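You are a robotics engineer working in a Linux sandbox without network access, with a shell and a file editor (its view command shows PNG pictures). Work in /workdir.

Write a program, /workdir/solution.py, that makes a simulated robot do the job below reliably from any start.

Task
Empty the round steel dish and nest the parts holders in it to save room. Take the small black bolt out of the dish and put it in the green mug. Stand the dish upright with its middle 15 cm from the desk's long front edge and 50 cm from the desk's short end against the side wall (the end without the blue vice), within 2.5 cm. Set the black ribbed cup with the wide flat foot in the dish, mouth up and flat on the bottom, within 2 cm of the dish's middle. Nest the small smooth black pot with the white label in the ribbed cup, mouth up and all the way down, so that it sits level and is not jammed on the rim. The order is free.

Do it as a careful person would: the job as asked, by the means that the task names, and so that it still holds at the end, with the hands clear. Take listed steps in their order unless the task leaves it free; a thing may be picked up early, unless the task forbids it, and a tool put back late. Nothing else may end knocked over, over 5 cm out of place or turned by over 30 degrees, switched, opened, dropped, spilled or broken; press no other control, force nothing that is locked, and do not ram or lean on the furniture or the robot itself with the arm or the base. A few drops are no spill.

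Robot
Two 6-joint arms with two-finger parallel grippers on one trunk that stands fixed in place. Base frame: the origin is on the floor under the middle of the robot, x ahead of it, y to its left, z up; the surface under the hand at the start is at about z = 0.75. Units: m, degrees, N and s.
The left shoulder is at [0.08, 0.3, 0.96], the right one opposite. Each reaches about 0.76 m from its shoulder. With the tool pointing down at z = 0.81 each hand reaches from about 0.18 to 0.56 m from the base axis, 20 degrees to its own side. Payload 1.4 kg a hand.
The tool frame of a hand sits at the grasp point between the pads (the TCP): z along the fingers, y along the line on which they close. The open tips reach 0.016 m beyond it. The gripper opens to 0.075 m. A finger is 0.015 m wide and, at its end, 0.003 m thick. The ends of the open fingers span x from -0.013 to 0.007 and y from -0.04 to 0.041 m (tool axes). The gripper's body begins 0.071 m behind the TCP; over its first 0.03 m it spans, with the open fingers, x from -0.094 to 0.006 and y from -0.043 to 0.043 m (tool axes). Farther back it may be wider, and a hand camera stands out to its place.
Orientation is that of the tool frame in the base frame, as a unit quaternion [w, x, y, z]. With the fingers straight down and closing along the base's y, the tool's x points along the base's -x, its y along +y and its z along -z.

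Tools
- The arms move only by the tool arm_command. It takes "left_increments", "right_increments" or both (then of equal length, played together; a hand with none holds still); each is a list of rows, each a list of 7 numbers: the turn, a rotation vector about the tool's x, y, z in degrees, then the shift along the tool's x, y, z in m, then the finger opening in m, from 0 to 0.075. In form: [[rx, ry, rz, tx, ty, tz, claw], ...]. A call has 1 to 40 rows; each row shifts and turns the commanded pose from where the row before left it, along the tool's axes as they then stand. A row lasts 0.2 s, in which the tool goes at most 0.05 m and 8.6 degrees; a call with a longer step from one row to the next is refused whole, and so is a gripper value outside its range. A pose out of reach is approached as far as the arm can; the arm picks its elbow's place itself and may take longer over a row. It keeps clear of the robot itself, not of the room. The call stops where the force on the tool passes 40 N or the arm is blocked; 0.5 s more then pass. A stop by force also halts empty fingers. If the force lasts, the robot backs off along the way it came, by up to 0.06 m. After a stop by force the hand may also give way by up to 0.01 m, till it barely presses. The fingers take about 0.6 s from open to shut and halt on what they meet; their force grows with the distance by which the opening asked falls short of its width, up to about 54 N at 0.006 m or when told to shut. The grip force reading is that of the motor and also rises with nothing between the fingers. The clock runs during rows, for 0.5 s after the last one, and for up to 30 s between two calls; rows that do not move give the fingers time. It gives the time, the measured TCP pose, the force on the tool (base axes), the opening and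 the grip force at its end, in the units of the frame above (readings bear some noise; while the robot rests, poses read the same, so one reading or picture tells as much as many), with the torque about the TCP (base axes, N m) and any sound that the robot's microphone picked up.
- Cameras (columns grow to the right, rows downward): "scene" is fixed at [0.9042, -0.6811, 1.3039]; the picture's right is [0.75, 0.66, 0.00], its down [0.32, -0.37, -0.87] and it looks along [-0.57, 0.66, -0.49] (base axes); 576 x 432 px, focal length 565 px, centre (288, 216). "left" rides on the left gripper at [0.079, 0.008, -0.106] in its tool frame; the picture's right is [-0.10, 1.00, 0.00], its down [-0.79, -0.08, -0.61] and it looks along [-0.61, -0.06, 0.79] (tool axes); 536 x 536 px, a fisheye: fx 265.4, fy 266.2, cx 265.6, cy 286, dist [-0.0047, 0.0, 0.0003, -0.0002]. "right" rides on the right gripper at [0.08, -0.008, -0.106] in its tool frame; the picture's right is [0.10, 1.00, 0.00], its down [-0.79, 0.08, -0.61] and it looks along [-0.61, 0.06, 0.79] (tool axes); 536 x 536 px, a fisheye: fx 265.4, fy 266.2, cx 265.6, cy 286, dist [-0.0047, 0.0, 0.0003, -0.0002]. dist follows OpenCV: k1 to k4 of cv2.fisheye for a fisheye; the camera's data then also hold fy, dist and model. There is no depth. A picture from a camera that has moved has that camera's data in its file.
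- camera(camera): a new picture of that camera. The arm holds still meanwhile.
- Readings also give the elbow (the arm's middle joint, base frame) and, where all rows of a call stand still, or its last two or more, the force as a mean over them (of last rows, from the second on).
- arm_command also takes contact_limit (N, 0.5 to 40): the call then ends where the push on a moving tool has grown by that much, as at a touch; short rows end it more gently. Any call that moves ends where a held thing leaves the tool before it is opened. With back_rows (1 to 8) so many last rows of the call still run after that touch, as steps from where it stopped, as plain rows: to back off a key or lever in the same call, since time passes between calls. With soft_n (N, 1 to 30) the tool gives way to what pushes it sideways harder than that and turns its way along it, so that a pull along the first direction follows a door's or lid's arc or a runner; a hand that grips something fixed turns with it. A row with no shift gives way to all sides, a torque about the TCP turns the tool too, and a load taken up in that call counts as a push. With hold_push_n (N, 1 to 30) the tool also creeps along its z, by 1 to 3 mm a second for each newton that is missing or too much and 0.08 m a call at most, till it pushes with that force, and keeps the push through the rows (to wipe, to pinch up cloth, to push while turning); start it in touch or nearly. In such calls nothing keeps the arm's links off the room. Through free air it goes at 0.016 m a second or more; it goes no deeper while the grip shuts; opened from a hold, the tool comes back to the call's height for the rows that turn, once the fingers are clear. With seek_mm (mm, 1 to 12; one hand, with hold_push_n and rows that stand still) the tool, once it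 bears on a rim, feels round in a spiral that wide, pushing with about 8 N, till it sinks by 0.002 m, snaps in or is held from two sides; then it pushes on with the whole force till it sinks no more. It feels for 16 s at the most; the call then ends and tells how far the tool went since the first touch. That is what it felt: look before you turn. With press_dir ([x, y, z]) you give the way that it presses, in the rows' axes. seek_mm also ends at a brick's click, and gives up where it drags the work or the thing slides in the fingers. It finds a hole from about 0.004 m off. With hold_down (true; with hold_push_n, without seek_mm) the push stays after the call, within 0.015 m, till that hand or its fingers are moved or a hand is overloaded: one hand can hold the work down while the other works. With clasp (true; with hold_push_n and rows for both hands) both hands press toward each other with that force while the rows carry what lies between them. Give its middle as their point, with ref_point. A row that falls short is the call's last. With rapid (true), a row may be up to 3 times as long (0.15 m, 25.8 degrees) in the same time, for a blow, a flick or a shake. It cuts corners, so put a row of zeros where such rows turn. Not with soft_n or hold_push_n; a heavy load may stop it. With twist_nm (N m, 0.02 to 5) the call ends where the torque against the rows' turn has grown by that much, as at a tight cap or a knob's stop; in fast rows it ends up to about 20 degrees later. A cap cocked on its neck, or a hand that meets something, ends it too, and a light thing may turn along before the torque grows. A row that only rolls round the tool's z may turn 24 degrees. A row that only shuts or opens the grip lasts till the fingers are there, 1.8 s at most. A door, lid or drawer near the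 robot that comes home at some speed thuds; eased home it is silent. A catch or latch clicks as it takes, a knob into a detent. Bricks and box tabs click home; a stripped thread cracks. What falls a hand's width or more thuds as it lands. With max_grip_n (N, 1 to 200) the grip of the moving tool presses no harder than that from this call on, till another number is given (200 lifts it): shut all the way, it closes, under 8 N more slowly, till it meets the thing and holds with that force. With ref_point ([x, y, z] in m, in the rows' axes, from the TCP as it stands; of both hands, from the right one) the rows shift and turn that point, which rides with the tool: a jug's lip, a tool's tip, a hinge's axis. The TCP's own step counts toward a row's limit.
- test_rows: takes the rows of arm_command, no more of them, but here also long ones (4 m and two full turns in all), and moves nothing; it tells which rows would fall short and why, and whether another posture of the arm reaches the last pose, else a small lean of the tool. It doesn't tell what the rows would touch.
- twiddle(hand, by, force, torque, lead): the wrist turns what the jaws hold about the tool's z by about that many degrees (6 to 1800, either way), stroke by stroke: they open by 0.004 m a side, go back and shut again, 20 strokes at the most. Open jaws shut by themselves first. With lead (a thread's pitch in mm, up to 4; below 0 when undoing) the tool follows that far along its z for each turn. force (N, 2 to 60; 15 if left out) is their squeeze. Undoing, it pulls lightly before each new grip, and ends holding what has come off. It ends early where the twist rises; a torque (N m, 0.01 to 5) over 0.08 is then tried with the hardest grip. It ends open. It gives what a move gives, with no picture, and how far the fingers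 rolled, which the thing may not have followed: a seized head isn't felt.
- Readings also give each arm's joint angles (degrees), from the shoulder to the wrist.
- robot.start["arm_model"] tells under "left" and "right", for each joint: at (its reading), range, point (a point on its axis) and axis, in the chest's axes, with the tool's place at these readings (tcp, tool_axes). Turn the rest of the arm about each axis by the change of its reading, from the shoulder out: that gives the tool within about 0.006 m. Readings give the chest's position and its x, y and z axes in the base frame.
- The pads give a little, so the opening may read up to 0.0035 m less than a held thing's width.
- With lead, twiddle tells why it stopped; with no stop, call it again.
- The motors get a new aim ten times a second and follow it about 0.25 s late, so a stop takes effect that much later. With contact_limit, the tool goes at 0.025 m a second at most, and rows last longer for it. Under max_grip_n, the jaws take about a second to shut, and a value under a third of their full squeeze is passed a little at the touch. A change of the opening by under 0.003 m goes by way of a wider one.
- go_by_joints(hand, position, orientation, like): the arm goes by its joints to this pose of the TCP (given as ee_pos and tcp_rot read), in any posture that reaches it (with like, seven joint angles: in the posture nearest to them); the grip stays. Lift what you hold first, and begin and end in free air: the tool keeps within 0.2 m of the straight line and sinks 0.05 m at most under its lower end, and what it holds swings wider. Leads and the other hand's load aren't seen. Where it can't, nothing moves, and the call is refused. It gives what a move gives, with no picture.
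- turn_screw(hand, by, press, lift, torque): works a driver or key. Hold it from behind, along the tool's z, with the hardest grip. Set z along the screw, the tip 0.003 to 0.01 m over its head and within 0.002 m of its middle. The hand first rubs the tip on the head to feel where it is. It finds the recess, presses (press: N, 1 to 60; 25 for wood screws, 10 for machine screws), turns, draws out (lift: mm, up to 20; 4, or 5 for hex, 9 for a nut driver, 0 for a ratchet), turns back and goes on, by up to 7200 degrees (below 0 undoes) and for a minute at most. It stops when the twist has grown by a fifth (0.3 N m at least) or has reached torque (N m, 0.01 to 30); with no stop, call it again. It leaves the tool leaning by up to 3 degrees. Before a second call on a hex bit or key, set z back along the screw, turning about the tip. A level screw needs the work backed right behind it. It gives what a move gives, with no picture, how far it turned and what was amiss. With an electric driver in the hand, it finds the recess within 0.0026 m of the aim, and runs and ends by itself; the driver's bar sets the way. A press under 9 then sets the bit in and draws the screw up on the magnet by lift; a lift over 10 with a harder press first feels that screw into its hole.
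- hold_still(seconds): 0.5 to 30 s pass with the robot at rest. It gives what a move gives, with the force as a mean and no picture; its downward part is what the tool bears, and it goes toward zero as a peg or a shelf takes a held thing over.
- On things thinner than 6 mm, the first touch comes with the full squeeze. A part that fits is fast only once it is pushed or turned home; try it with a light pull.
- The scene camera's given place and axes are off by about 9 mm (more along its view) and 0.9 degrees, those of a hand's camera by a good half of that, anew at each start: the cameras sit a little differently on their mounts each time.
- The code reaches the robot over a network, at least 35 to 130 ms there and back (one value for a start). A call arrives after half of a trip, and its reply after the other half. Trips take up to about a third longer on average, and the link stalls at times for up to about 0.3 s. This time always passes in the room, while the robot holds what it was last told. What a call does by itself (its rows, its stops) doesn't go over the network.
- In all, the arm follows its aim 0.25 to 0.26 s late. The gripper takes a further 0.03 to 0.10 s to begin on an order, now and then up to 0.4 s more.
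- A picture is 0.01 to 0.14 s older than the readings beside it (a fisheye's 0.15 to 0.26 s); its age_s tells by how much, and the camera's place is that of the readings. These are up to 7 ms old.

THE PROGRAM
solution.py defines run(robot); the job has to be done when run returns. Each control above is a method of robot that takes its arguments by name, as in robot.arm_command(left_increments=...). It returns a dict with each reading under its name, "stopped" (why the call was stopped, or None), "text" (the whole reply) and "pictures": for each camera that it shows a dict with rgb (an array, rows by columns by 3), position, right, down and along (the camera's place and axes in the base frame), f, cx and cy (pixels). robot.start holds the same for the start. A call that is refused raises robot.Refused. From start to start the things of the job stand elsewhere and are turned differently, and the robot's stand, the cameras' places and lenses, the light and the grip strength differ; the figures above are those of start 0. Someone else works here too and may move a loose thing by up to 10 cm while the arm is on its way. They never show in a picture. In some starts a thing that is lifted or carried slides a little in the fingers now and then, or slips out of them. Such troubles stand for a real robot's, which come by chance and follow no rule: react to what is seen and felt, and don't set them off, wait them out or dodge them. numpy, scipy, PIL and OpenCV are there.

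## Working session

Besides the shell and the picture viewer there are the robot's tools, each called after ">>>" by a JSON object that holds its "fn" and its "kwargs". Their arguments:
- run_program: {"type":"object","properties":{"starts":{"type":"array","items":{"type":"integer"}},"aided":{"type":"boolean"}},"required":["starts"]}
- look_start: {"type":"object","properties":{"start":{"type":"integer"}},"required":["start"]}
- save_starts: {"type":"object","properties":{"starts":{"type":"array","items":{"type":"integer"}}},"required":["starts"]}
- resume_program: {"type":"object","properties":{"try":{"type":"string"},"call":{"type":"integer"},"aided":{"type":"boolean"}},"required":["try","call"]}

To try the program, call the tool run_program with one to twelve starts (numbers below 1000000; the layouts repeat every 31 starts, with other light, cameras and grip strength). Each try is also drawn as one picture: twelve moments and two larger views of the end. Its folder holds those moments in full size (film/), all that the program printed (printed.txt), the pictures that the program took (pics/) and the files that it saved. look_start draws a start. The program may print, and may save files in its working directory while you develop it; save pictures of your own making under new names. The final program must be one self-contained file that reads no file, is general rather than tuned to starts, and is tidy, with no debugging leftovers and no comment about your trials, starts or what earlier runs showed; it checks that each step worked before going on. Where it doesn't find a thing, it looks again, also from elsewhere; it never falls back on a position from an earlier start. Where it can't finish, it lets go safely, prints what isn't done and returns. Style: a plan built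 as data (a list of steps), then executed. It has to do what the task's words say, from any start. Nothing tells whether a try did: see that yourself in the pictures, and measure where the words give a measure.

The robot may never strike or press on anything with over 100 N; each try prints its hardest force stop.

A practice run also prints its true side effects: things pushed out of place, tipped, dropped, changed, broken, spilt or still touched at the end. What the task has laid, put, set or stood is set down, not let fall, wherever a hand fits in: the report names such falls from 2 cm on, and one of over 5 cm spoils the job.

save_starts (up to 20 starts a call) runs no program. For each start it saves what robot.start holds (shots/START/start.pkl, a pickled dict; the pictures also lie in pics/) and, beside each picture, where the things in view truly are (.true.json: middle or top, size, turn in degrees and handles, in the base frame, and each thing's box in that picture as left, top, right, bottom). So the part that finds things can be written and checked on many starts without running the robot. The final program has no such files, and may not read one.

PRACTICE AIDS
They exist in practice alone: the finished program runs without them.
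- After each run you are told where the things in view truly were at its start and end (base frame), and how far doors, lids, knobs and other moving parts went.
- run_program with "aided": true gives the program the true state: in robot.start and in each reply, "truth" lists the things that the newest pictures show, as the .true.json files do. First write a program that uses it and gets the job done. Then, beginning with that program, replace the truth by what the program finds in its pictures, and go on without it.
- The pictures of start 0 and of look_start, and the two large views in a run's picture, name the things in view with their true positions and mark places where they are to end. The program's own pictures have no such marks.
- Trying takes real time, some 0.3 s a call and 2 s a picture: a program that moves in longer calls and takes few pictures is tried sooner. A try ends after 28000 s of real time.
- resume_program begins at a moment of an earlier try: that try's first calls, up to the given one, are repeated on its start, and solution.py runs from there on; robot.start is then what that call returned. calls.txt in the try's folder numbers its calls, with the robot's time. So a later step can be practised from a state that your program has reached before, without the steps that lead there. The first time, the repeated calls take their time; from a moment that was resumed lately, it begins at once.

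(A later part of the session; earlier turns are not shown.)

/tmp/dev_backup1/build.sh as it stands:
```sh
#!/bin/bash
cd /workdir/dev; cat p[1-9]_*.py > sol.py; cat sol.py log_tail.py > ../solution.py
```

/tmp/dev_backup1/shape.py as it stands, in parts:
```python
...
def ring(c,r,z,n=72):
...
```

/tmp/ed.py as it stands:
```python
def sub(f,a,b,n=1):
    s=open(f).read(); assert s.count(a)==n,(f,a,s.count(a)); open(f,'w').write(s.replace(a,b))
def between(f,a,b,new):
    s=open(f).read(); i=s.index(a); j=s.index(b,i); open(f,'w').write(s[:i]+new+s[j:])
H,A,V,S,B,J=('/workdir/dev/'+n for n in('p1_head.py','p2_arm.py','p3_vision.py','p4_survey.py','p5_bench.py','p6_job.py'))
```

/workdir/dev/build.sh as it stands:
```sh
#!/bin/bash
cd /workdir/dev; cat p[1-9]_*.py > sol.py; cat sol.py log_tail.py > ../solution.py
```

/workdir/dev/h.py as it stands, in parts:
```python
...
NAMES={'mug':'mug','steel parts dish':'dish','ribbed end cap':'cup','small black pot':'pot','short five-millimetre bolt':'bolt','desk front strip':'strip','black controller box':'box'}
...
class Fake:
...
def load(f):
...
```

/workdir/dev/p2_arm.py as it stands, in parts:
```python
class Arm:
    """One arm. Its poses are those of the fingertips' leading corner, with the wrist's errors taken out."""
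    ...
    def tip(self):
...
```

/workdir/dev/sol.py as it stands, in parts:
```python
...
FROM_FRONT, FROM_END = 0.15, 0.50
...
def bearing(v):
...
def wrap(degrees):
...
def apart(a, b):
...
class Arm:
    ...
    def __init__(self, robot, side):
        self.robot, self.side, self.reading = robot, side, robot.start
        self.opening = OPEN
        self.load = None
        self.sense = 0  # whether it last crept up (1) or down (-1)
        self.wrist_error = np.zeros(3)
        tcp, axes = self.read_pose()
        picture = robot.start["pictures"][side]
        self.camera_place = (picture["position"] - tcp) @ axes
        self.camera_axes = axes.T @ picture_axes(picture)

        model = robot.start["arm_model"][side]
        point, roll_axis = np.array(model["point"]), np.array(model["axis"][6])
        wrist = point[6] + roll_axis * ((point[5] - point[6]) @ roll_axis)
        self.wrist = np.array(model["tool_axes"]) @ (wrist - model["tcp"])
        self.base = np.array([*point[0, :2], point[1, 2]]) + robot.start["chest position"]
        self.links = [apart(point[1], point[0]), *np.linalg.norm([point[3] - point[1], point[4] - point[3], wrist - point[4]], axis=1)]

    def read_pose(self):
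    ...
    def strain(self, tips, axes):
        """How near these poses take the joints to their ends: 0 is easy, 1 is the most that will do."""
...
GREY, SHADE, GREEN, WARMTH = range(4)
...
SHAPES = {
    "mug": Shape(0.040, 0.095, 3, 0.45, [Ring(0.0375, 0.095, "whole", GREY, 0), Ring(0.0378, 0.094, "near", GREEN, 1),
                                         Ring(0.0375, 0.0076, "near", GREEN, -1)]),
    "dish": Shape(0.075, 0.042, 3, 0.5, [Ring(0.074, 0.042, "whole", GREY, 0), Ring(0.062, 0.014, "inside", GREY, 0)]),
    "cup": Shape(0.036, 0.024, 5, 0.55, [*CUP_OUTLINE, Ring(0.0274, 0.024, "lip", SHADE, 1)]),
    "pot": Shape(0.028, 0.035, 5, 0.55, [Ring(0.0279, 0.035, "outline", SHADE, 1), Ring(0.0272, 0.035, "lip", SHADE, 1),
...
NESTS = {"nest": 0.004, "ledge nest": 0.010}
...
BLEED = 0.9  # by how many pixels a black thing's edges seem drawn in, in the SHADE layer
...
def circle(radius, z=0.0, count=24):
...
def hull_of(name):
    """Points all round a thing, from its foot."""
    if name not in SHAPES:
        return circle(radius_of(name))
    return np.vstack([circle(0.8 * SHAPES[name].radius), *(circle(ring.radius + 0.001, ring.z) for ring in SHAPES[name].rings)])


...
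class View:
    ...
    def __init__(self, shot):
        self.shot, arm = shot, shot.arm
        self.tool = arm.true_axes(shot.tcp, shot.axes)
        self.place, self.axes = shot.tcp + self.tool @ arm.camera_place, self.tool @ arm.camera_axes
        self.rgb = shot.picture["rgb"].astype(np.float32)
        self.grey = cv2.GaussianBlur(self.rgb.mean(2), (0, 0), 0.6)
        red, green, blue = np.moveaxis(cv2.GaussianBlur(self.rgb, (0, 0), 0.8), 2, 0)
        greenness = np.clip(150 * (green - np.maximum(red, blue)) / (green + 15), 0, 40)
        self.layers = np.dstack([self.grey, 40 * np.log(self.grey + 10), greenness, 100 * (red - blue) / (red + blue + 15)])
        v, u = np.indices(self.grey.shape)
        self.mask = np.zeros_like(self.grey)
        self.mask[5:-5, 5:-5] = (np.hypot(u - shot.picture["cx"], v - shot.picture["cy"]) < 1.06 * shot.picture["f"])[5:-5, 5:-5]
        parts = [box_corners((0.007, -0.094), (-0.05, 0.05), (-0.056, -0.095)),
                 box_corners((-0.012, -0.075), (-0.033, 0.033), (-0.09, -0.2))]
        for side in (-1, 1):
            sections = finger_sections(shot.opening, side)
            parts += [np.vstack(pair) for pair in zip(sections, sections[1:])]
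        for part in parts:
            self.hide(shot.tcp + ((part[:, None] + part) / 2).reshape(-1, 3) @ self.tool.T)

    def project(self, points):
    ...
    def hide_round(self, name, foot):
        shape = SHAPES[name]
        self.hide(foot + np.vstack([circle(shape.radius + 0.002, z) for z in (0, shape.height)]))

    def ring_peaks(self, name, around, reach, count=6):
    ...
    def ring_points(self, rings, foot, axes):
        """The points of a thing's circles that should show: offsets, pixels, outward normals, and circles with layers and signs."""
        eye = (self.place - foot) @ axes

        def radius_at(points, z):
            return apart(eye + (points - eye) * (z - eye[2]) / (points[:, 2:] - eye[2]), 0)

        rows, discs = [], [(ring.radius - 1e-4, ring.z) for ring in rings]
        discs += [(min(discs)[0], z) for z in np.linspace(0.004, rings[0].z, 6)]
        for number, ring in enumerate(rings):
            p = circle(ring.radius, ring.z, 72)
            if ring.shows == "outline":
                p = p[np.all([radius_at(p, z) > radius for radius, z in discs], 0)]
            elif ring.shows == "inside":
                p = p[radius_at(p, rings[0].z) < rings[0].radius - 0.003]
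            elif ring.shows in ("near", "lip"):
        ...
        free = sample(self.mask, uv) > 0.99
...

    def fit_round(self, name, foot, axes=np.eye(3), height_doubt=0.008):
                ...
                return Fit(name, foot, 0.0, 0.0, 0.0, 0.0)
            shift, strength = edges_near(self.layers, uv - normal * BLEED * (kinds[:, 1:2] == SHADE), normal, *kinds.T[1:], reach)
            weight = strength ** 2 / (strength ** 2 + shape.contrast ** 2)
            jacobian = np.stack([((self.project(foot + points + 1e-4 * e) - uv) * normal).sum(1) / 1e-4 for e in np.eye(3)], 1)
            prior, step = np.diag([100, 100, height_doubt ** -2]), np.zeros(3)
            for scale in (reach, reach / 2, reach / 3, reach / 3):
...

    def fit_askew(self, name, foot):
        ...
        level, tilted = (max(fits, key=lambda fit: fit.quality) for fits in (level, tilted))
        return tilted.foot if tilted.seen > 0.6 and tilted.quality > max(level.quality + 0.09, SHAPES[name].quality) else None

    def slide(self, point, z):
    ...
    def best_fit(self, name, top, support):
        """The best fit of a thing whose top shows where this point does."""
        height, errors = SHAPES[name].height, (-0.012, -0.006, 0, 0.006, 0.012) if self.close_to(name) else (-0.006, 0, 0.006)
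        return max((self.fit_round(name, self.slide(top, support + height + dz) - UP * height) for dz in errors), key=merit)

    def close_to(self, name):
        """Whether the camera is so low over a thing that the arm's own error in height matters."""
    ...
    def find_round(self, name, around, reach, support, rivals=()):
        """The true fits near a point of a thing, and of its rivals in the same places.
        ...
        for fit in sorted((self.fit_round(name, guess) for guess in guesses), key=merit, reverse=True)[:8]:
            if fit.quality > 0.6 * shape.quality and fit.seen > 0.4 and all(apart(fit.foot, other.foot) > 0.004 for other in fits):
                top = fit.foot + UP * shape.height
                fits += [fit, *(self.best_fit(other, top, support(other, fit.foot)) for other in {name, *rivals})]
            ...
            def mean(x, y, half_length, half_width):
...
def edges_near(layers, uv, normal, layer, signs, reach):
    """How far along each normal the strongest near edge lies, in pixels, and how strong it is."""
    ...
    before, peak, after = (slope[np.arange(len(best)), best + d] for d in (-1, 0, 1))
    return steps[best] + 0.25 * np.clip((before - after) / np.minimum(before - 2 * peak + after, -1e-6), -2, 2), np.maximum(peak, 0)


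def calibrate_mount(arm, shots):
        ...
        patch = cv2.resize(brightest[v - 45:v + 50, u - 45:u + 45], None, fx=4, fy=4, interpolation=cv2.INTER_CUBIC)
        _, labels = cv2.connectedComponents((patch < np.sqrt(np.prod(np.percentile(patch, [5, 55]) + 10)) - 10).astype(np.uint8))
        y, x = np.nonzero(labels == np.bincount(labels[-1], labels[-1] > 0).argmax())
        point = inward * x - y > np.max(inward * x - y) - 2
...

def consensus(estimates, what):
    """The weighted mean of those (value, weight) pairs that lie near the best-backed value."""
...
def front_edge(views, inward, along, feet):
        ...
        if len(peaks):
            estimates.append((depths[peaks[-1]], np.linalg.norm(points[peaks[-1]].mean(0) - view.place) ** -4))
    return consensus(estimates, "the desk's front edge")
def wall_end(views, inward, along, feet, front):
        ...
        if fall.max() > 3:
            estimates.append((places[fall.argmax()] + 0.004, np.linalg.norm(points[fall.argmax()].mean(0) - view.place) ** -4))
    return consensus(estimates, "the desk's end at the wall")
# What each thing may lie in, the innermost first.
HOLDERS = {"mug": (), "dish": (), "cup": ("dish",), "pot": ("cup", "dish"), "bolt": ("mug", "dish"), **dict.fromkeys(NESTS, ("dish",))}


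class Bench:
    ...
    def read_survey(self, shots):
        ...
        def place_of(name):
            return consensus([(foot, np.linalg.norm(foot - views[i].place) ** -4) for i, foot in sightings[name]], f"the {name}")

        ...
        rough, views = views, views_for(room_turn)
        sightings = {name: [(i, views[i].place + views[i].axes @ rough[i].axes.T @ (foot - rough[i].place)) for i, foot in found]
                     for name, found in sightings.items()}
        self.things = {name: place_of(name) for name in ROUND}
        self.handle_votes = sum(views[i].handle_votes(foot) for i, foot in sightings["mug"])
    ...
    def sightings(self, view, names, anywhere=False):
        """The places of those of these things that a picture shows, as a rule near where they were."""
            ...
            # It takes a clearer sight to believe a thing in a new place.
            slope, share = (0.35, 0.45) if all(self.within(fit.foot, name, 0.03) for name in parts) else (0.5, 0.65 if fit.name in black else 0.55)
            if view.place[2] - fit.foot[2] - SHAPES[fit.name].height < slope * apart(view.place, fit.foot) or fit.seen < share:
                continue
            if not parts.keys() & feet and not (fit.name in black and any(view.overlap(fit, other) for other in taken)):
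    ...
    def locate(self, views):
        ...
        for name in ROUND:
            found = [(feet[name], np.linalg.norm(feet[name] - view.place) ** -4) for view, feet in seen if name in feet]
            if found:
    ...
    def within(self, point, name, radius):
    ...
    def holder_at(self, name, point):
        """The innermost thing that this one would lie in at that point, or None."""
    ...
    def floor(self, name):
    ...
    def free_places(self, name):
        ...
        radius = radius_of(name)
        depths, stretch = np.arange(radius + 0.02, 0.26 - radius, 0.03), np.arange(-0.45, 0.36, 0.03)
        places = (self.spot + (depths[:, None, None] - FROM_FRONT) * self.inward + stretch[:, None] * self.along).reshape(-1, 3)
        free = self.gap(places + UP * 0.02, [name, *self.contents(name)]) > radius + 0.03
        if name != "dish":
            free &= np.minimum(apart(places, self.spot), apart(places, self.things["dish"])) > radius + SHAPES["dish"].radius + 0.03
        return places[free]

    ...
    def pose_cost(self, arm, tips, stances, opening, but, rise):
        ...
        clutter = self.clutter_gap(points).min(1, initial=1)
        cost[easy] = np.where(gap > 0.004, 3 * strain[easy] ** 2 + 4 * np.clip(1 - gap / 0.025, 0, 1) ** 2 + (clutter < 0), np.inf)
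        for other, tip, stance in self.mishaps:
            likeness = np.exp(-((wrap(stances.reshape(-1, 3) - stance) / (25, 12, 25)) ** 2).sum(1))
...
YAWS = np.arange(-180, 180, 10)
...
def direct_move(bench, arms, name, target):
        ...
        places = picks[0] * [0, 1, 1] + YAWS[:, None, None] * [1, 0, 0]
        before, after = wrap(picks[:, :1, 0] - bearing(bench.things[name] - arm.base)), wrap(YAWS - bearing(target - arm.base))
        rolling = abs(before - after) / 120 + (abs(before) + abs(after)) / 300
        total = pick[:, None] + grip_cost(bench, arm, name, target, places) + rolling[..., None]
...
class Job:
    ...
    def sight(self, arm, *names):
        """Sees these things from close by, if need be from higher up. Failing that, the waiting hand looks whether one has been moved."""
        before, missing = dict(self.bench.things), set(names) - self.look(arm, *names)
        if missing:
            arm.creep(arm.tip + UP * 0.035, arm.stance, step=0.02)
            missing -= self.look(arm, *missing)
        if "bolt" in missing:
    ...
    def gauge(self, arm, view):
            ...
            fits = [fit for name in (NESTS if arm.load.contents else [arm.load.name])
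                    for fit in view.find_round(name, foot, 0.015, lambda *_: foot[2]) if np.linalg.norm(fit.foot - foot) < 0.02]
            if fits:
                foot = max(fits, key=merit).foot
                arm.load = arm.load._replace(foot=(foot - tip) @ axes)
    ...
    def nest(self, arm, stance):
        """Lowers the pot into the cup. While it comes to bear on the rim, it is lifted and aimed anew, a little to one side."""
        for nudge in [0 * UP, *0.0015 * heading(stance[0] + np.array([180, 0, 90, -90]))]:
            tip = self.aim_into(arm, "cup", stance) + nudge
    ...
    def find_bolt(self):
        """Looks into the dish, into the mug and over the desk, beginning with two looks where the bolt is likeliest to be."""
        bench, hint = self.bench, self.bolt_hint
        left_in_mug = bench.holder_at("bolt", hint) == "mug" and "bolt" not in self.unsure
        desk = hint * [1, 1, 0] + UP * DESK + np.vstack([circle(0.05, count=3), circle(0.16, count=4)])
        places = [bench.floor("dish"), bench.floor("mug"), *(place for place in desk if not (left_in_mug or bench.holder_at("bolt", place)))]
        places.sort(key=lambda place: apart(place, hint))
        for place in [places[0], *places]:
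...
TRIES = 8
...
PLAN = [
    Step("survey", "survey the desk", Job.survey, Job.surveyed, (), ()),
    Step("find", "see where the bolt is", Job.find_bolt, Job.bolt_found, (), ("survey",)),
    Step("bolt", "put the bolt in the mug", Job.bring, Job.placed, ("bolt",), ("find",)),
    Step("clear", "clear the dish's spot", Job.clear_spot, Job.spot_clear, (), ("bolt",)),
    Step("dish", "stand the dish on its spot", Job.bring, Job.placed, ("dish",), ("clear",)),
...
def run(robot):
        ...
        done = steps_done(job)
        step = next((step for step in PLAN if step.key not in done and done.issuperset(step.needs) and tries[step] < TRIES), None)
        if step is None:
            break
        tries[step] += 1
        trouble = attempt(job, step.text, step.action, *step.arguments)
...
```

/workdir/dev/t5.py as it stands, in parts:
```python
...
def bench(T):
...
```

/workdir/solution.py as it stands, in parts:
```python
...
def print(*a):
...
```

```bash
cd /workdir && python3 - <<'EOF'
exec(open('/tmp/ed.py').read())
sub(A,'''        self.links = [apart(point[1], point[0]), *np.linalg.norm([point[3] - point[1], point[4] - point[3], wrist - point[4]], axis=1)]
''','''        limbs = np.diff([point[1], point[3], point[4], wrist], axis=0)
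        self.links = [apart(point[1], point[0]), *np.linalg.norm(limbs, axis=1)]
''')
sub(V,'''    return np.vstack([circle(0.8 * SHAPES[name].radius), *(circle(ring.radius + 0.001, ring.z) for ring in SHAPES[name].rings)])
''','''    shape = SHAPES[name]
    return np.vstack([circle(0.8 * shape.radius), *(circle(ring.radius + 0.001, ring.z) for ring in shape.rings)])
''')
sub(V,'''        self.mask = np.zeros_like(self.grey)
        self.mask[5:-5, 5:-5] = (np.hypot(u - shot.picture["cx"], v - shot.picture["cy"]) < 1.06 * shot.picture["f"])[5:-5, 5:-5]
''','''        lit = np.hypot(u - shot.picture["cx"], v - shot.picture["cy"]) < 1.06 * shot.picture["f"]
        self.mask = np.pad(lit[5:-5, 5:-5], 5).astype(np.float32)
''')
sub(V,'''        """The points of a thing's circles that should show: offsets, pixels, outward normals, and circles with layers and signs."""
''','''        """The points of a thing's circles that should show.

        Returns their offsets, pixels, outward normals and kinds (circle, layer, sign), and the share that is not masked.
        """
''')
sub(V,'''            shift, strength = edges_near(self.layers, uv - normal * BLEED * (kinds[:, 1:2] == SHADE), normal, *kinds.T[1:], reach)
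''','''            expected = uv - normal * BLEED * (kinds[:, 1:2] == SHADE)
            shift, strength = edges_near(self.layers, expected, normal, *kinds.T[1:], reach)
''')
sub(V,'''            jacobian = np.stack([((self.project(foot + points + 1e-4 * e) - uv) * normal).sum(1) / 1e-4 for e in np.eye(3)], 1)
''','''            nudged = self.project(foot + points + 1e-4 * np.eye(3)[:, None])
            jacobian = ((nudged - uv) * normal).sum(2).T / 1e-4
''')
sub(V,'''        return tilted.foot if tilted.seen > 0.6 and tilted.quality > max(level.quality + 0.09, SHAPES[name].quality) else None
''','''        clear = tilted.seen > 0.6 and tilted.quality > max(level.quality + 0.09, SHAPES[name].quality)
        return tilted.foot if clear else None
''')
sub(V,'''        height, errors = SHAPES[name].height, (-0.012, -0.006, 0, 0.006, 0.012) if self.close_to(name) else (-0.006, 0, 0.006)
''','''        height = SHAPES[name].height
        errors = (-0.012, -0.006, 0, 0.006, 0.012) if self.close_to(name) else (-0.006, 0, 0.006)
''')
sub(V,'''            if fit.quality > 0.6 * shape.quality and fit.seen > 0.4 and all(apart(fit.foot, other.foot) > 0.004 for other in fits):
''','''            new = all(apart(fit.foot, other.foot) > 0.004 for other in fits)
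            if new and fit.quality > 0.6 * shape.quality and fit.seen > 0.4:
''')
sub(V,'''    return steps[best] + 0.25 * np.clip((before - after) / np.minimum(before - 2 * peak + after, -1e-6), -2, 2), np.maximum(peak, 0)
''','''    fraction = np.clip((before - after) / np.minimum(before - 2 * peak + after, -1e-6), -2, 2) / 4
    return steps[best] + fraction, np.maximum(peak, 0)
''')
sub(S,'''        _, labels = cv2.connectedComponents((patch < np.sqrt(np.prod(np.percentile(patch, [5, 55]) + 10)) - 10).astype(np.uint8))
''','''        dark = patch < np.sqrt(np.prod(np.percentile(patch, [5, 55]) + 10)) - 10
        _, labels = cv2.connectedComponents(dark.astype(np.uint8))
''')
sub(S,'''def consensus(''','''def trust(view, point):
    """How much a picture's word on a point counts."""
    return np.linalg.norm(point - view.place) ** -4


def consensus(''')
sub(S,'np.linalg.norm(points[peaks[-1]].mean(0) - view.place) ** -4','trust(view, points[peaks[-1]].mean(0))')
sub(S,'np.linalg.norm(points[fall.argmax()].mean(0) - view.place) ** -4','trust(view, points[fall.argmax()].mean(0))')
sub(B,'np.linalg.norm(foot - views[i].place) ** -4','trust(views[i], foot)')
sub(B,'np.linalg.norm(feet[name] - view.place) ** -4','trust(view, feet[name])')
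sub(B,'''"bolt": ("mug", "dish"), **dict.fromkeys(NESTS, ("dish",))}''','''"bolt": ("mug", "dish"),
           **dict.fromkeys(NESTS, ("dish",))}''')
sub(B,'''        sightings = {name: [(i, views[i].place + views[i].axes @ rough[i].axes.T @ (foot - rough[i].place)) for i, foot in found]
                     for name, found in sightings.items()}
''','''        sightings = {name: [(i, views[i].place + views[i].axes @ rough[i].axes.T @ (foot - rough[i].place))
                            for i, foot in found] for name, found in sightings.items()}
''')
sub(B,'''            slope, share = (0.35, 0.45) if all(self.within(fit.foot, name, 0.03) for name in parts) else (0.5, 0.65 if fit.name in black else 0.55)
            if view.place[2] - fit.foot[2] - SHAPES[fit.name].height < slope * apart(view.place, fit.foot) or fit.seen < share:
''','''            known = all(self.within(fit.foot, name, 0.03) for name in parts)
            slope, share = (0.35, 0.45) if known else (0.5, 0.65 if fit.name in black else 0.55)
            above = view.place[2] - fit.foot[2] - SHAPES[fit.name].height
            if above < slope * apart(view.place, fit.foot) or fit.seen < share:
''')
sub(B,'''        depths, stretch = np.arange(radius + 0.02, 0.26 - radius, 0.03), np.arange(-0.45, 0.36, 0.03)
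        places = (self.spot + (depths[:, None, None] - FROM_FRONT) * self.inward + stretch[:, None] * self.along).reshape(-1, 3)
''','''        depths, stretch = np.arange(radius + 0.02, 0.26 - radius, 0.03) - FROM_FRONT, np.arange(-0.45, 0.36, 0.03)
        places = (self.spot + depths[:, None, None] * self.inward + stretch[:, None] * self.along).reshape(-1, 3)
''')
sub(B,'''            free &= np.minimum(apart(places, self.spot), apart(places, self.things["dish"])) > radius + SHAPES["dish"].radius + 0.03
''','''            for dish in (self.spot, self.things["dish"]):
                free &= apart(places, dish) > radius + SHAPES["dish"].radius + 0.03
''')
sub(B,'''        cost[easy] = np.where(gap > 0.004, 3 * strain[easy] ** 2 + 4 * np.clip(1 - gap / 0.025, 0, 1) ** 2 + (clutter < 0), np.inf)
''','''        crowding = np.where(gap > 0.004, 4 * np.clip(1 - gap / 0.025, 0, 1) ** 2, np.inf)
        cost[easy] = 3 * strain[easy] ** 2 + crowding + (clutter < 0)
''')
sub(B,'''        before, after = wrap(picks[:, :1, 0] - bearing(bench.things[name] - arm.base)), wrap(YAWS - bearing(target - arm.base))
''','''        before = wrap(picks[:, :1, 0] - bearing(bench.things[name] - arm.base))
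        after = wrap(YAWS - bearing(target - arm.base))
''')
sub(J,'''        """Sees these things from close by, if need be from higher up. Failing that, the waiting hand looks whether one has been moved."""
''','''        """Sees these things from close by, if need be from higher up.

        Failing that, the waiting hand looks whether one has been moved.
        """
''')
sub(J,'''                    for fit in view.find_round(name, foot, 0.015, lambda *_: foot[2]) if np.linalg.norm(fit.foot - foot) < 0.02]
''','''                    for fit in view.find_round(name, foot, 0.015, lambda *_: foot[2])
                    if np.linalg.norm(fit.foot - foot) < 0.02]
''')
sub(J,'''        """Lowers the pot into the cup. While it comes to bear on the rim, it is lifted and aimed anew, a little to one side."""
''','''        """Lowers the pot into the cup. If it comes to bear on the rim, it is lifted and aimed anew, a little to one side."""
''')
sub(J,'''        """Looks into the dish, into the mug and over the desk, beginning with two looks where the bolt is likeliest to be."""
''','''        """Looks into the dish, into the mug and over the desk; first, and twice, where the bolt is likeliest to be."""
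''')
sub(J,'''        places = [bench.floor("dish"), bench.floor("mug"), *(place for place in desk if not (left_in_mug or bench.holder_at("bolt", place)))]
''','''        places = [bench.floor("dish"), bench.floor("mug")]
        places += [place for place in desk if not (left_in_mug or bench.holder_at("bolt", place))]
''')
sub(J,'''        step = next((step for step in PLAN if step.key not in done and done.issuperset(step.needs) and tries[step] < TRIES), None)
        if step is None:
            break
''','''        due = [step for step in PLAN if step.key not in done and done.issuperset(step.needs) and tries[step] < TRIES]
        if not due:
            break
        step = due[0]
''')
EOF
bash dev/build.sh; awk 'length>125' dev/sol.py | wc -l; python3 - <<'EOF'
import ast,re
s=open('/workdir/dev/sol.py').read(); t=ast.parse(s)
names=set()
for n in ast.walk(t):
    if isinstance(n,(ast.FunctionDef,ast.ClassDef)): names.add(n.name)
    if isinstance(n,ast.alias): names.add((n.asname or n.name))
    if isinstance(n,ast.Name) and isinstance(n.ctx,ast.Store): names.add(n.id)
    if isinstance(n,ast.Attribute) and isinstance(n.ctx,ast.Store): names.add(n.attr)
print([n for n in names if len(re.findall(r'\b'+n+r'\b',s))<2], len(s.splitlines()))
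print([l.strip()[:80] for l in s.splitlines() if 'print(' in l])
EOF
cp dev/sol.py solution.py; ls runs/021_start43
```

```text
0
[] 1387
['print("The bolt was let go inside the mug, but does not show in it.")', 'print(f"Setback while trying to {what}: {trouble}")', 'print("\\n".join(f"Not done: {step.text}" for step in PLAN if step.key not in don']
calls.pkl
calls.txt
film
film.png
log.pkl
pics
printed.txt
solution.py
trace.txt
```

>>> {"fn": "run_program", "kwargs": {"starts": [56,57,58,59,60,61,62,63,64,65,66,67]}}

```text
start 56: the program ran to its end; ended at 317 s after 292 calls; force stops 0; side effects: none; picture: runs/022_start56/film.png
truly, at the start (base frame, m): short five-millimetre bolt middle [0.51, -0.091, 0.767], turned -90.0 degrees; mug middle [0.536, -0.239, 0.797], turned 9.0 degrees; steel parts dish middle [0.51, -0.08, 0.771], turned -90.0 degrees; desk front strip top [0.495, -0.55, 0.75], turned -90.0 degrees; ribbed end cap middle [0.584, 0.399, 0.762], turned 81.0 degrees; small black pot middle [0.443, 0.32, 0.767], turned 105.0 degrees; cross screwdriver middle [0.665, -0.5, 0.765], turned -82.0 degrees; vented controller lid middle [0.709, -0.072, 0.784], turned -61.0 degrees; black controller box middle [0.716, -0.069, 0.766], turned -69.0 degrees; yellow bolt middle [0.665, -0.64, 0.768], turned -78.0 degrees; yellow nut middle [0.665, -0.64, 0.764], turned -78.0 degrees
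truly, at the end (base frame, m): mug middle [0.535, -0.239, 0.797], turned 10.0 degrees; steel parts dish middle [0.52, 0.099, 0.771], turned -78.0 degrees; desk front strip top [0.495, -0.55, 0.75], turned -90.0 degrees; ribbed end cap middle [0.521, 0.098, 0.776], turned 48.0 degrees; small black pot middle [0.521, 0.098, 0.785], turned 74.0 degrees
truly, parts that move: controller power button slides from 0 (shut) to 2 (open) mm: -0 at the start, -0 to -0 on the way, -0 at the end
Setback while trying to set the ribbed cup in the dish: the cup is not where it was
All done.

start 57: the program ran to its end; ended at 250 s after 237 calls; force stops 0; side effects: none; picture: runs/022_start57/film.png
truly, at the start (base frame, m): short five-millimetre bolt middle [0.46, -0.091, 0.767], turned -90.0 degrees; mug middle [0.387, -0.261, 0.797], turned -109.0 degrees; steel parts dish middle [0.46, -0.08, 0.771], turned -90.0 degrees; desk front strip top [0.445, -0.55, 0.75], turned -90.0 degrees; ribbed end cap middle [0.476, 0.37, 0.762], turned -14.0 degrees; small black pot middle [0.425, 0.267, 0.767], turned 160.0 degrees; cross screwdriver middle [0.615, -0.5, 0.765], turned -82.0 degrees; vented controller lid middle [0.659, -0.072, 0.784], turned -61.0 degrees; black controller box middle [0.666, -0.069, 0.766], turned -69.0 degrees; yellow bolt middle [0.615, -0.64, 0.768], turned -78.0 degrees; yellow nut middle [0.615, -0.64, 0.764], turned -78.0 degrees
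truly, at the end (base frame, m): mug middle [0.387, -0.261, 0.797], turned -109.0 degrees; steel parts dish middle [0.47, 0.104, 0.771], turned -73.0 degrees; desk front strip top [0.445, -0.55, 0.75], turned -90.0 degrees; ribbed end cap middle [0.468, 0.103, 0.776], turned -56.0 degrees; small black pot middle [0.468, 0.103, 0.789], turned 144.0 degrees; medium eight-millimetre bolt middle [0.608, 0.223, 0.755], turned -80.0 degrees; cross screwdriver middle [0.615, -0.5, 0.765], turned -82.0 degrees; long eight-millimetre bolt middle [0.601, 0.513, 0.755], turned -100.0 degrees
truly, parts that move: controller power button slides from 0 (shut) to 2 (open) mm: -0 at the start, -0 to -0 on the way, -0 at the end
Setback while trying to nest the pot in the cup: the pot is not where it was
All done.

start 58: the program ran to its end; ended at 259 s after 236 calls; force stops 0; side effects: none; picture: runs/022_start58/film.png
truly, at the start (base frame, m): short five-millimetre bolt middle [0.56, -0.041, 0.767], turned -90.0 degrees; mug middle [0.51, -0.272, 0.797], turned -155.0 degrees; steel parts dish middle [0.56, -0.03, 0.771], turned -90.0 degrees; desk front strip top [0.545, -0.5, 0.75], turned -90.0 degrees; ribbed end cap middle [0.537, 0.385, 0.762], turned -100.0 degrees; small black pot middle [0.448, 0.292, 0.767], turned 4.0 degrees; cross screwdriver middle [0.715, -0.45, 0.765], turned -82.0 degrees
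truly, at the end (base frame, m): mug middle [0.51, -0.272, 0.797], turned -155.0 degrees; steel parts dish middle [0.572, 0.152, 0.771], turned -64.0 degrees; desk front strip top [0.545, -0.5, 0.75], turned -90.0 degrees; ribbed end cap middle [0.572, 0.15, 0.776], turned -128.0 degrees; small black pot middle [0.572, 0.15, 0.788], turned -19.0 degrees
truly, parts that move: controller power button slides from 0 (shut) to 2 (open) mm: -0 at the start, -0 to -0 on the way, -0 at the end
All done.

start 59: the program ran to its end; ended at 262 s after 245 calls; force stops 0; side effects: none; picture: runs/022_start59/film.png
truly, at the start (base frame, m): short five-millimetre bolt middle [0.51, -0.091, 0.767], turned -90.0 degrees; mug middle [0.502, -0.346, 0.797], turned 53.0 degrees; steel parts dish middle [0.51, -0.08, 0.771], turned -90.0 degrees; desk front strip top [0.495, -0.55, 0.75], turned -90.0 degrees; ribbed end cap middle [0.523, 0.32, 0.762], turned -152.0 degrees; small black pot middle [0.546, 0.223, 0.767], turned 99.0 degrees; medium eight-millimetre bolt middle [0.658, 0.223, 0.755], turned -80.0 degrees; cross screwdriver middle [0.665, -0.5, 0.765], turned -82.0 degrees; long eight-millimetre bolt middle [0.651, 0.513, 0.755], turned -100.0 degrees; short eight-millimetre bolt middle [0.716, 0.499, 0.755], turned -60.0 degrees; vented controller lid middle [0.709, -0.072, 0.784], turned -61.0 degrees; black controller box middle [0.716, -0.069, 0.766], turned -69.0 degrees; yellow bolt middle [0.665, -0.64, 0.768], turned -78.0 degrees; yellow nut middle [0.665, -0.64, 0.764], turned -78.0 degrees
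truly, at the end (base frame, m): mug middle [0.502, -0.346, 0.797], turned 53.0 degrees; steel parts dish middle [0.52, 0.099, 0.771], turned -72.0 degrees; desk front strip top [0.495, -0.55, 0.75], turned -90.0 degrees; ribbed end cap middle [0.518, 0.098, 0.776], turned 176.0 degrees; small black pot middle [0.518, 0.098, 0.785], turned 99.0 degrees
truly, parts that move: controller power button slides from 0 (shut) to 2 (open) mm: -0 at the start, -0 to -0 on the way, -0 at the end
All done.

start 60: the program ran to its end; ended at 389 s after 360 calls; force stops 0; side effects: none; picture: runs/022_start60/film.png
truly, at the start (base frame, m): short five-millimetre bolt middle [0.46, -0.041, 0.767], turned -90.0 degrees; mug middle [0.4, -0.264, 0.797], turned -74.0 degrees; steel parts dish middle [0.46, -0.03, 0.771], turned -90.0 degrees; desk front strip top [0.445, -0.5, 0.75], turned -90.0 degrees; ribbed end cap middle [0.391, 0.402, 0.762], turned -31.0 degrees; small black pot middle [0.414, 0.308, 0.767], turned -81.0 degrees; cross screwdriver middle [0.615, -0.45, 0.765], turned -82.0 degrees; yellow bolt middle [0.615, -0.59, 0.768], turned -78.0 degrees; yellow nut middle [0.615, -0.59, 0.764], turned -78.0 degrees; vented controller lid middle [0.659, -0.022, 0.784], turned -61.0 degrees; black controller box middle [0.666, -0.019, 0.766], turned -69.0 degrees; medium spanner middle [0.73, -0.52, 0.754], turned -28.0 degrees; big silver bolt middle [0.65, -0.65, 0.771], turned -78.0 degrees; big silver nut middle [0.65, -0.65, 0.765], turned -78.0 degrees
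truly, at the end (base frame, m): mug middle [0.399, -0.264, 0.797], turned -75.0 degrees; steel parts dish middle [0.47, 0.152, 0.771], turned -71.0 degrees; desk front strip top [0.445, -0.5, 0.75], turned -90.0 degrees; ribbed end cap middle [0.457, 0.157, 0.776], turned -70.0 degrees; small black pot middle [0.457, 0.157, 0.788], turned -101.0 degrees; medium eight-millimetre bolt middle [0.608, 0.273, 0.755], turned -80.0 degrees; cross screwdriver middle [0.615, -0.45, 0.765], turned -82.0 degrees
truly, parts that move: controller power button slides from 0 (shut) to 2 (open) mm: -0 at the start, -0 to -0 on the way, -0 at the end
Setback while trying to stand the dish on its spot: the left arm was stopped: stopped in row 9 (left hand): the held thing left the tool; the commanded pose is now the measured one
Setback while trying to set the ribbed cup in the dish: the left arm was stopped: stopped in row 7 (left hand): the held thing left the tool; the commanded pose is now the measured one
All done.

start 61: the program ran to its end; ended at 262 s after 243 calls; force stops 0; side effects: none; picture: runs/022_start61/film.png
truly, at the start (base frame, m): short five-millimetre bolt middle [0.51, -0.091, 0.767], turned -90.0 degrees; mug middle [0.423, -0.256, 0.797], turned -115.0 degrees; steel parts dish middle [0.51, -0.08, 0.771], turned -90.0 degrees; desk front strip top [0.495, -0.55, 0.75], turned -90.0 degrees; ribbed end cap middle [0.503, 0.322, 0.762], turned -176.0 degrees; small black pot middle [0.482, 0.232, 0.767], turned 124.0 degrees; medium eight-millimetre bolt middle [0.658, 0.223, 0.755], turned -80.0 degrees; cross screwdriver middle [0.665, -0.5, 0.765], turned -82.0 degrees; long eight-millimetre bolt middle [0.651, 0.513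, 0.755], turned -100.0 degrees; short eight-millimetre bolt middle [0.716, 0.499, 0.755], turned -60.0 degrees; vented controller lid middle [0.709, -0.072, 0.784], turned -61.0 degrees; black controller box middle [0.716, -0.069, 0.766], turned -69.0 degrees; yellow bolt middle [0.665, -0.64, 0.768], turned -78.0 degrees; yellow nut middle [0.665, -0.64, 0.764], turned -78.0 degrees
truly, at the end (base frame, m): mug middle [0.423, -0.256, 0.797], turned -116.0 degrees; steel parts dish middle [0.52, 0.105, 0.771], turned -70.0 degrees; desk front strip top [0.495, -0.55, 0.75], turned -90.0 degrees; ribbed end cap middle [0.519, 0.107, 0.776], turned 143.0 degrees; small black pot middle [0.52, 0.107, 0.787], turned 114.0 degrees
truly, parts that move: controller power button slides from 0 (shut) to 2 (open) mm: -0 at the start, -0 to -0 on the way, -0 at the end
Setback while trying to set the ribbed cup in the dish: the cup is not where it was
All done.

start 62: the program ran to its end; ended at 244 s after 230 calls; force stops 0; side effects: none; picture: runs/022_start62/film.png
truly, at the start (base frame, m): short five-millimetre bolt middle [0.51, -0.091, 0.767], turned -90.0 degrees; mug middle [0.502, -0.349, 0.797], turned -79.0 degrees; steel parts dish middle [0.51, -0.08, 0.771], turned -90.0 degrees; desk front strip top [0.495, -0.55, 0.75], turned -90.0 degrees; ribbed end cap middle [0.563, 0.26, 0.762], turned 111.0 degrees; small black pot middle [0.405, 0.206, 0.767], turned -80.0 degrees; medium eight-millimetre bolt middle [0.658, 0.223, 0.755], turned -80.0 degrees; cross screwdriver middle [0.665, -0.5, 0.765], turned -82.0 degrees; long eight-millimetre bolt middle [0.651, 0.513, 0.755], turned -100.0 degrees; short eight-millimetre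 bolt middle [0.716, 0.499, 0.755], turned -60.0 degrees; vented controller lid middle [0.709, -0.072, 0.784], turned -61.0 degrees; black controller box middle [0.716, -0.069, 0.766], turned -69.0 degrees
truly, at the end (base frame, m): mug middle [0.502, -0.349, 0.797], turned -79.0 degrees; steel parts dish middle [0.521, 0.098, 0.771], turned -71.0 degrees; desk front strip top [0.495, -0.55, 0.75], turned -90.0 degrees; ribbed end cap middle [0.52, 0.095, 0.776], turned 90.0 degrees; small black pot middle [0.52, 0.095, 0.785], turned -90.0 degrees
truly, parts that move: controller power button slides from 0 (shut) to 2 (open) mm: -0 at the start, -0 to -0 on the way, -0 at the end
All done.

start 63: the program ran to its end; ended at 263 s after 229 calls; force stops 0; side effects: none; picture: runs/022_start63/film.png
truly, at the start (base frame, m): short five-millimetre bolt middle [0.51, -0.091, 0.767], turned -90.0 degrees; mug middle [0.521, -0.288, 0.797], turned -106.0 degrees; steel parts dish middle [0.51, -0.08, 0.771], turned -90.0 degrees; desk front strip top [0.495, -0.55, 0.75], turned -90.0 degrees; ribbed end cap middle [0.566, 0.252, 0.762], turned 51.0 degrees; small black pot middle [0.435, 0.286, 0.767], turned 64.0 degrees; cross screwdriver middle [0.665, -0.5, 0.765], turned -82.0 degrees; vented controller lid middle [0.709, -0.072, 0.784], turned -61.0 degrees; black controller box middle [0.716, -0.069, 0.766], turned -69.0 degrees; yellow bolt middle [0.665, -0.64, 0.768], turned -78.0 degrees; yellow nut middle [0.665, -0.64, 0.764], turned -78.0 degrees
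truly, at the end (base frame, m): mug middle [0.521, -0.288, 0.797], turned -106.0 degrees; steel parts dish middle [0.522, 0.098, 0.771], turned -72.0 degrees; desk front strip top [0.495, -0.55, 0.75], turned -90.0 degrees; ribbed end cap middle [0.515, 0.101, 0.776], turned 31.0 degrees; small black pot middle [0.515, 0.101, 0.79], turned 44.0 degrees
truly, parts that move: controller power button slides from 0 (shut) to 2 (open) mm: -0 at the start, -0 to -0 on the way, -0 at the end
All done.

start 64: the program ran to its end; ended at 244 s after 236 calls; force stops 0; side effects: none; picture: runs/022_start64/film.png
truly, at the start (base frame, m): short five-millimetre bolt middle [0.51, -0.091, 0.767], turned -90.0 degrees; mug middle [0.533, -0.375, 0.797], turned 139.0 degrees; steel parts dish middle [0.51, -0.08, 0.771], turned -90.0 degrees; desk front strip top [0.495, -0.55, 0.75], turned -90.0 degrees; ribbed end cap middle [0.596, 0.266, 0.762], turned -5.0 degrees; small black pot middle [0.452, 0.251, 0.767], turned 91.0 degrees; medium eight-millimetre bolt middle [0.658, 0.223, 0.755], turned -80.0 degrees; cross screwdriver middle [0.665, -0.5, 0.765], turned -82.0 degrees; long eight-millimetre bolt middle [0.651, 0.513, 0.755], turned -100.0 degrees; short eight-millimetre bolt middle [0.716, 0.499, 0.755], turned -60.0 degrees; vented controller lid middle [0.709, -0.072, 0.784], turned -61.0 degrees; black controller box middle [0.716, -0.069, 0.766], turned -69.0 degrees; yellow bolt middle [0.665, -0.64, 0.768], turned -78.0 degrees
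truly, at the end (base frame, m): mug middle [0.533, -0.375, 0.797], turned 140.0 degrees; steel parts dish middle [0.517, 0.105, 0.771], turned -69.0 degrees; desk front strip top [0.495, -0.55, 0.75], turned -90.0 degrees; ribbed end cap middle [0.522, 0.103, 0.776], turned -21.0 degrees; small black pot middle [0.522, 0.103, 0.785], turned 82.0 degrees
truly, parts that move: controller power button slides from 0 (shut) to 2 (open) mm: -0 at the start, -0 to -0 on the way, -0 at the end
All done.

start 65: the program ran to its end; ended at 320 s after 293 calls; force stops 0; side effects: none; picture: runs/022_start65/film.png
truly, at the start (base frame, m): short five-millimetre bolt middle [0.56, -0.041, 0.767], turned -90.0 degrees; mug middle [0.476, -0.192, 0.797], turned 126.0 degrees; steel parts dish middle [0.56, -0.03, 0.771], turned -90.0 degrees; desk front strip top [0.545, -0.5, 0.75], turned -90.0 degrees; ribbed end cap middle [0.599, 0.308, 0.762], turned -113.0 degrees; small black pot middle [0.476, 0.397, 0.767], turned 121.0 degrees; cross screwdriver middle [0.715, -0.45, 0.765], turned -82.0 degrees; yellow bolt middle [0.715, -0.59, 0.768], turned -78.0 degrees; yellow nut middle [0.715, -0.59, 0.764], turned -78.0 degrees
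truly, at the end (base frame, m): mug middle [0.477, -0.193, 0.797], turned 126.0 degrees; steel parts dish middle [0.576, 0.158, 0.771], turned -70.0 degrees; desk front strip top [0.545, -0.5, 0.75], turned -90.0 degrees; ribbed end cap middle [0.575, 0.158, 0.776], turned -135.0 degrees; small black pot middle [0.575, 0.158, 0.789], turned 91.0 degrees
truly, parts that move: controller power button slides from 0 (shut) to 2 (open) mm: -0 at the start, -0 to -0 on the way, -0 at the end
Setback while trying to put the bolt in the mug: the bolt is not where it was
Setback while trying to put the bolt in the mug: the fingers did not get hold of the bolt
All done.

start 66: the program ran to its end; ended at 373 s after 359 calls; force stops 0; side effects: none; picture: runs/022_start66/film.png
truly, at the start (base frame, m): short five-millimetre bolt middle [0.261, -0.39, 0.767], turned -135.0 degrees; mug middle [0.038, -0.511, 0.797], turned 95.0 degrees; steel parts dish middle [0.269, -0.382, 0.771], turned -135.0 degrees; ribbed end cap middle [0.651, -0.089, 0.762], turned 102.0 degrees; small black pot middle [0.535, -0.028, 0.767], turned 178.0 degrees; vented controller lid middle [0.415, -0.517, 0.784], turned -106.0 degrees; black controller box middle [0.422, -0.52, 0.766], turned -114.0 degrees; medium eight-millimetre bolt middle [0.587, -0.273, 0.755], turned -125.0 degrees; long six-millimetre bolt middle [0.607, -0.448, 0.754], turned 65.0 degrees
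truly, at the end (base frame, m): mug middle [0.038, -0.511, 0.797], turned 95.0 degrees; steel parts dish middle [0.411, -0.255, 0.771], turned -101.0 degrees; ribbed end cap middle [0.403, -0.255, 0.776], turned 81.0 degrees; small black pot middle [0.403, -0.255, 0.785], turned 158.0 degrees; vented controller lid middle [0.415, -0.517, 0.784], turned -106.0 degrees; black controller box middle [0.422, -0.52, 0.766], turned -114.0 degrees; medium eight-millimetre bolt middle [0.587, -0.273, 0.755], turned -125.0 degrees; long six-millimetre bolt middle [0.607, -0.448, 0.754], turned 65.0 degrees; short six-millimetre bolt middle [0.63, -0.486, 0.754], turned 15.0 degrees
truly, parts that move: controller power button slides from 0 (shut) to 2 (open) mm: -0 at the start, -0 to -0 on the way, -0 at the end
Setback while trying to survey the desk: the cup was not seen
Setback while trying to set the ribbed cup in the dish: the cup is not where it was
All done.

start 67: the program ran to its end; ended at 270 s after 249 calls; force stops 0; side effects: none; picture: runs/022_start67/film.png
truly, at the start (base frame, m): short five-millimetre bolt middle [0.51, -0.141, 0.767], turned -90.0 degrees; mug middle [0.47, -0.382, 0.797], turned 67.0 degrees; steel parts dish middle [0.51, -0.13, 0.771], turned -90.0 degrees; desk front strip top [0.495, -0.6, 0.75], turned -90.0 degrees; ribbed end cap middle [0.613, 0.328, 0.762], turned -47.0 degrees; small black pot middle [0.481, 0.228, 0.767], turned -56.0 degrees; medium eight-millimetre bolt middle [0.658, 0.173, 0.755], turned -80.0 degrees; long eight-millimetre bolt middle [0.651, 0.463, 0.755], turned -100.0 degrees; short eight-millimetre bolt middle [0.716, 0.449, 0.755], turned -60.0 degrees; vented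 controller lid middle [0.709, -0.122, 0.784], turned -61.0 degrees; cross screwdriver middle [0.665, -0.55, 0.765], turned -82.0 degrees; black controller box middle [0.716, -0.119, 0.766], turned -69.0 degrees; chalk stub middle [0.769, 0.488, 0.755], turned -66.0 degrees
truly, at the end (base frame, m): mug middle [0.47, -0.381, 0.797], turned 67.0 degrees; steel parts dish middle [0.516, 0.05, 0.771], turned -67.0 degrees; desk front strip top [0.495, -0.6, 0.75], turned -90.0 degrees; ribbed end cap middle [0.512, 0.05, 0.776], turned -77.0 degrees; small black pot middle [0.512, 0.05, 0.785], turned -76.0 degrees
truly, parts that move: controller power button slides from 0 (shut) to 2 (open) mm: -0 at the start, -0 to -0 on the way, -0 at the end
Setback while trying to set the ribbed cup in the dish: the cup is not where it was
All done.
```

```bash
cd /workdir && cat > dev/t32.py <<'EOF'
# the pot's true height through the nesting calls
from h import *
for run in sys.argv[1:]:
    C=pickle.load(open(run+'/calls.pkl','rb')); st,_=pickle.load(open(run+'/log.pkl','rb')); R=Fake(st); arms={h:Arm(R,h) for h in('left','right')}
    idx=[i for i,(n,k,r) in enumerate(C) if 'nest' in r['where']]; print(run)
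    for i in range(idx[-1]-9,idx[-1]+4):
        n,k,r=C[i]
        if n!='arm_command': continue
        T={NAMES.get(t['name']):t for t in r.get('truth',[]) if 'centre' in t}; h=r['side']; a=arms[h]; a.reading=r; a.wrist_error=r['cal'][0]
        p,c=np.array(T['pot']['centre']),np.array(T['cup']['centre'])
        print(' ',i,r['where'][-18:].ljust(18),'tipz %.1f'%(a.tip[2]*1000),'pot',np.round((p-c)*1000,1),'tilt',T['pot']['tilt'],T['cup']['tilt'],'F',np.round(r[h+'_wrist_force']).astype(int),'w%.1f'%(a.width*1000))
EOF
python3 dev/t32.py runs/021_start44 runs/021_start49; python3 - <<'EOF'
import json,glob
f=sorted(glob.glob('/workdir/shots/3/pics/*scene*.true.json'))[0]
for t in json.load(open(f)) if isinstance(json.load(open(f)),list) else json.load(open(f)).get('things',[]):
    if any(w in t['name'] for w in('pot','ribbed')): print(t)
EOF
```

```text
runs/021_start44
  204 et_down/nest/creep tipz 808.2 pot [ 0.  0. 29.] tilt 1 0 F [ 3 -1  1] w54.1
  205 et_down/nest/creep tipz 804.9 pot [ 1.  0. 26.] tilt 1 0 F [0 1 0] w54.1
  206 et_down/nest/creep tipz 800.7 pot [ 0.  0. 22.] tilt 1 0 F [-3  2  2] w54.1
  207 et_down/nest/creep tipz 796.9 pot [-1.  0. 18.] tilt 1 0 F [-6  2  1] w54.1
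  208 et_down/nest/creep tipz 793.9 pot [ 0.  0. 15.] tilt 0 0 F [-1  0  2] w54.1
  209 et_down/nest/creep tipz 792.3 pot [ 0.  0. 14.] tilt 0 0 F [-5  2  3] w54.1
  210 et_down/nest/creep tipz 792.0 pot [ 0.  0. 14.] tilt 0 0 F [-4  2  4] w54.1
  211 et_down/nest/creep tipz 792.2 pot [ 0.  0. 14.] tilt 0 0 F [-2  1  5] w54.1
  212 et_down/nest/creep tipz 792.0 pot [ 0.  0. 14.] tilt 0 0 F [-1  0  6] w54.1
  213 et_down/nest/creep tipz 792.5 pot [ 0.  0. 14.] tilt 0 0 F [-1  1  3] w54.1
  214 _down/release/grip tipz 786.3 pot [ 0.  0. 14.] tilt 0 0 F [1 1 1] w75.0
  215 down/release/creep tipz 786.2 pot [ 0.  0. 14.] tilt 0 0 F [-2  1 -2] w75.0
  216 down/release/creep tipz 791.8 pot [ 0.  0. 14.] tilt 0 0 F [ 7 -3 -2] w75.0
runs/021_start49
  204 et_down/nest/creep tipz 809.1 pot [ 1. -1. 25.] tilt 1 0 F [-3  1  2] w55.0
  205 et_down/nest/creep tipz 807.5 pot [ 0.  0. 23.] tilt 1 0 F [2 0 2] w55.0
  206 et_down/nest/creep tipz 800.2 pot [-1.  0. 17.] tilt 1 0 F [-6  2  2] w55.0
  207 et_down/nest/creep tipz 797.6 pot [ 0.  0. 13.] tilt 1 0 F [0 1 2] w55.0
  208 et_down/nest/creep tipz 794.1 pot [ 0.  0. 10.] tilt 1 0 F [ 3 -1  3] w55.0
  209 et_down/nest/creep tipz 793.1 pot [0. 0. 9.] tilt 1 0 F [-1  1  2] w55.0
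  210 et_down/nest/creep tipz 793.0 pot [0. 0. 9.] tilt 1 0 F [ 4 -1  3] w55.0
  211 et_down/nest/creep tipz 792.6 pot [0. 0. 9.] tilt 1 0 F [-1  1  3] w55.0
  212 et_down/nest/creep tipz 792.3 pot [0. 0. 9.] tilt 1 0 F [-2  0  5] w55.0
  213 et_down/nest/creep tipz 793.4 pot [0. 0. 9.] tilt 1 0 F [ 2 -2  4] w55.0
  214 _down/release/grip tipz 793.8 pot [0. 0. 9.] tilt 0 0 F [ 0 -1  1] w74.7
  215 down/release/creep tipz 791.2 pot [0. 0. 9.] tilt 0 0 F [0 0 0] w74.7
  216 down/release/creep tipz 792.4 pot [0. 0. 9.] tilt 0 0 F [-5  1 -2] w74.7
{'name': 'ribbed end cap', 'centre': [0.599, 0.308, 0.762], 'size': [0.071, 0.071, 0.024], 'yaw': -113.0, 'tilt': 0, 'foot_top_z': [0.75, 0.774], 'box': [473, 333, 526, 371]}
{'name': 'small black pot', 'centre': [0.476, 0.397, 0.767], 'size': [0.057, 0.055, 0.035], 'yaw': 121.0, 'tilt': 0, 'foot_top_z': [0.75, 0.785], 'box': [485, 287, 523, 319]}
```

```bash
cd /workdir && cat > dev/t33.py <<'EOF'
from h import *
import glob
D=[]
for run in sorted(glob.glob('runs/01[789]_*')+glob.glob('runs/02[01]_*')):
    st,log=pickle.load(open(run+'/log.pkl','rb')); last={}
    for h,c,r in log:
        for t in r.get('truth',[]):
            if 'centre' in t: last[NAMES.get(t['name'])]=t
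    p,c=last['pot'],last['cup']
    if p['tilt']<5: D.append((int(run.split('start')[1]),wrap(p['yaw']-c['yaw']),round((p['centre'][2]-c['centre'][2])*1000)-9))
D+=[(56,26,0),(57,-160,4),(58,109,3),(59,-77,0),(60,-31,3),(61,-29,2),(62,180,0),(63,13,5),(64,103,0),(65,-134,4),(66,77,0),(67,1,0)]
D=np.array(D,float); print(len(D),np.bincount(D[:,2].astype(int).clip(0)))
res=[]
for k in range(1,61):
    a=np.radians(D[:,1])*k; X=np.c_[np.ones(len(a)),np.cos(a),np.sin(a)]; b=np.linalg.lstsq(X,D[:,2],rcond=None)[0]; res.append((1-np.var(D[:,2]-X@b)/np.var(D[:,2]),k))
print([(round(r,2),k) for r,k in sorted(res)[::-1][:5]])
for l in range(31): 
    d=D[D[:,0]%31==l]
    if len(d)>1: print(l,[(int(y),int(z)) for _,y,z in d],end='; ')
EOF
python3 dev/t33.py; sed -n 205,218p runs/021_start44/calls.txt | cut -c1-120
```

```text
57 [17  4  6  8  8 13  1]
[(np.float64(0.92), 14), (np.float64(0.26), 42), (np.float64(0.23), 28), (np.float64(0.18), 56), (np.float64(0.16), 7)]
0 [(-180, 0), (180, 0)]; 1 [(12, 5), (13, 5)]; 2 [(98, 3), (103, 0)]; 3 [(-134, 3), (-134, 4)]; 4 [(66, 6), (74, 2), (77, 0)]; 5 [(0, 0), (1, 0)]; 6 [(-60, 4), (-55, 2)]; 12 [(-177, 2), (-175, 3)]; 13 [(155, 0), (146, 5)]; 14 [(-6, 4), (-49, 1)]; 15 [(-160, 4), (-155, 0)]; 16 [(155, 0), (151, 2)]; 17 [(21, 3), (4, 3)]; 18 [(-42, 5), (-26, 0)]; 19 [(-132, 2), (-130, 1)]; 21 [(28, 1), (26, 1)]; 22 [(8, 4), (8, 4)]; 23 [(62, 5), (59, 4)]; 24 [(-82, 3), (-77, 0)]; 25 [(16, 5), (26, 0)]; 26 [(-165, 5), (-160, 4)]; 27 [(114, 5), (109, 3)]; 28 [(-77, 0), (-77, 0)]; 29 [(-39, 5), (-31, 3)]; 30 [(-40, 5), (-29, 2)]; 205 214.8 s arm_command
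206 215.6 s arm_command
207 216.3 s arm_command
208 217.1 s arm_command
209 217.8 s arm_command
210 218.6 s arm_command
211 219.3 s arm_command
212 220.1 s arm_command
213 220.9 s arm_command
214 221.6 s arm_command
215 222.8 s arm_command
216 223.6 s arm_command
217 224.4 s arm_command
218 225.2 s arm_command
```

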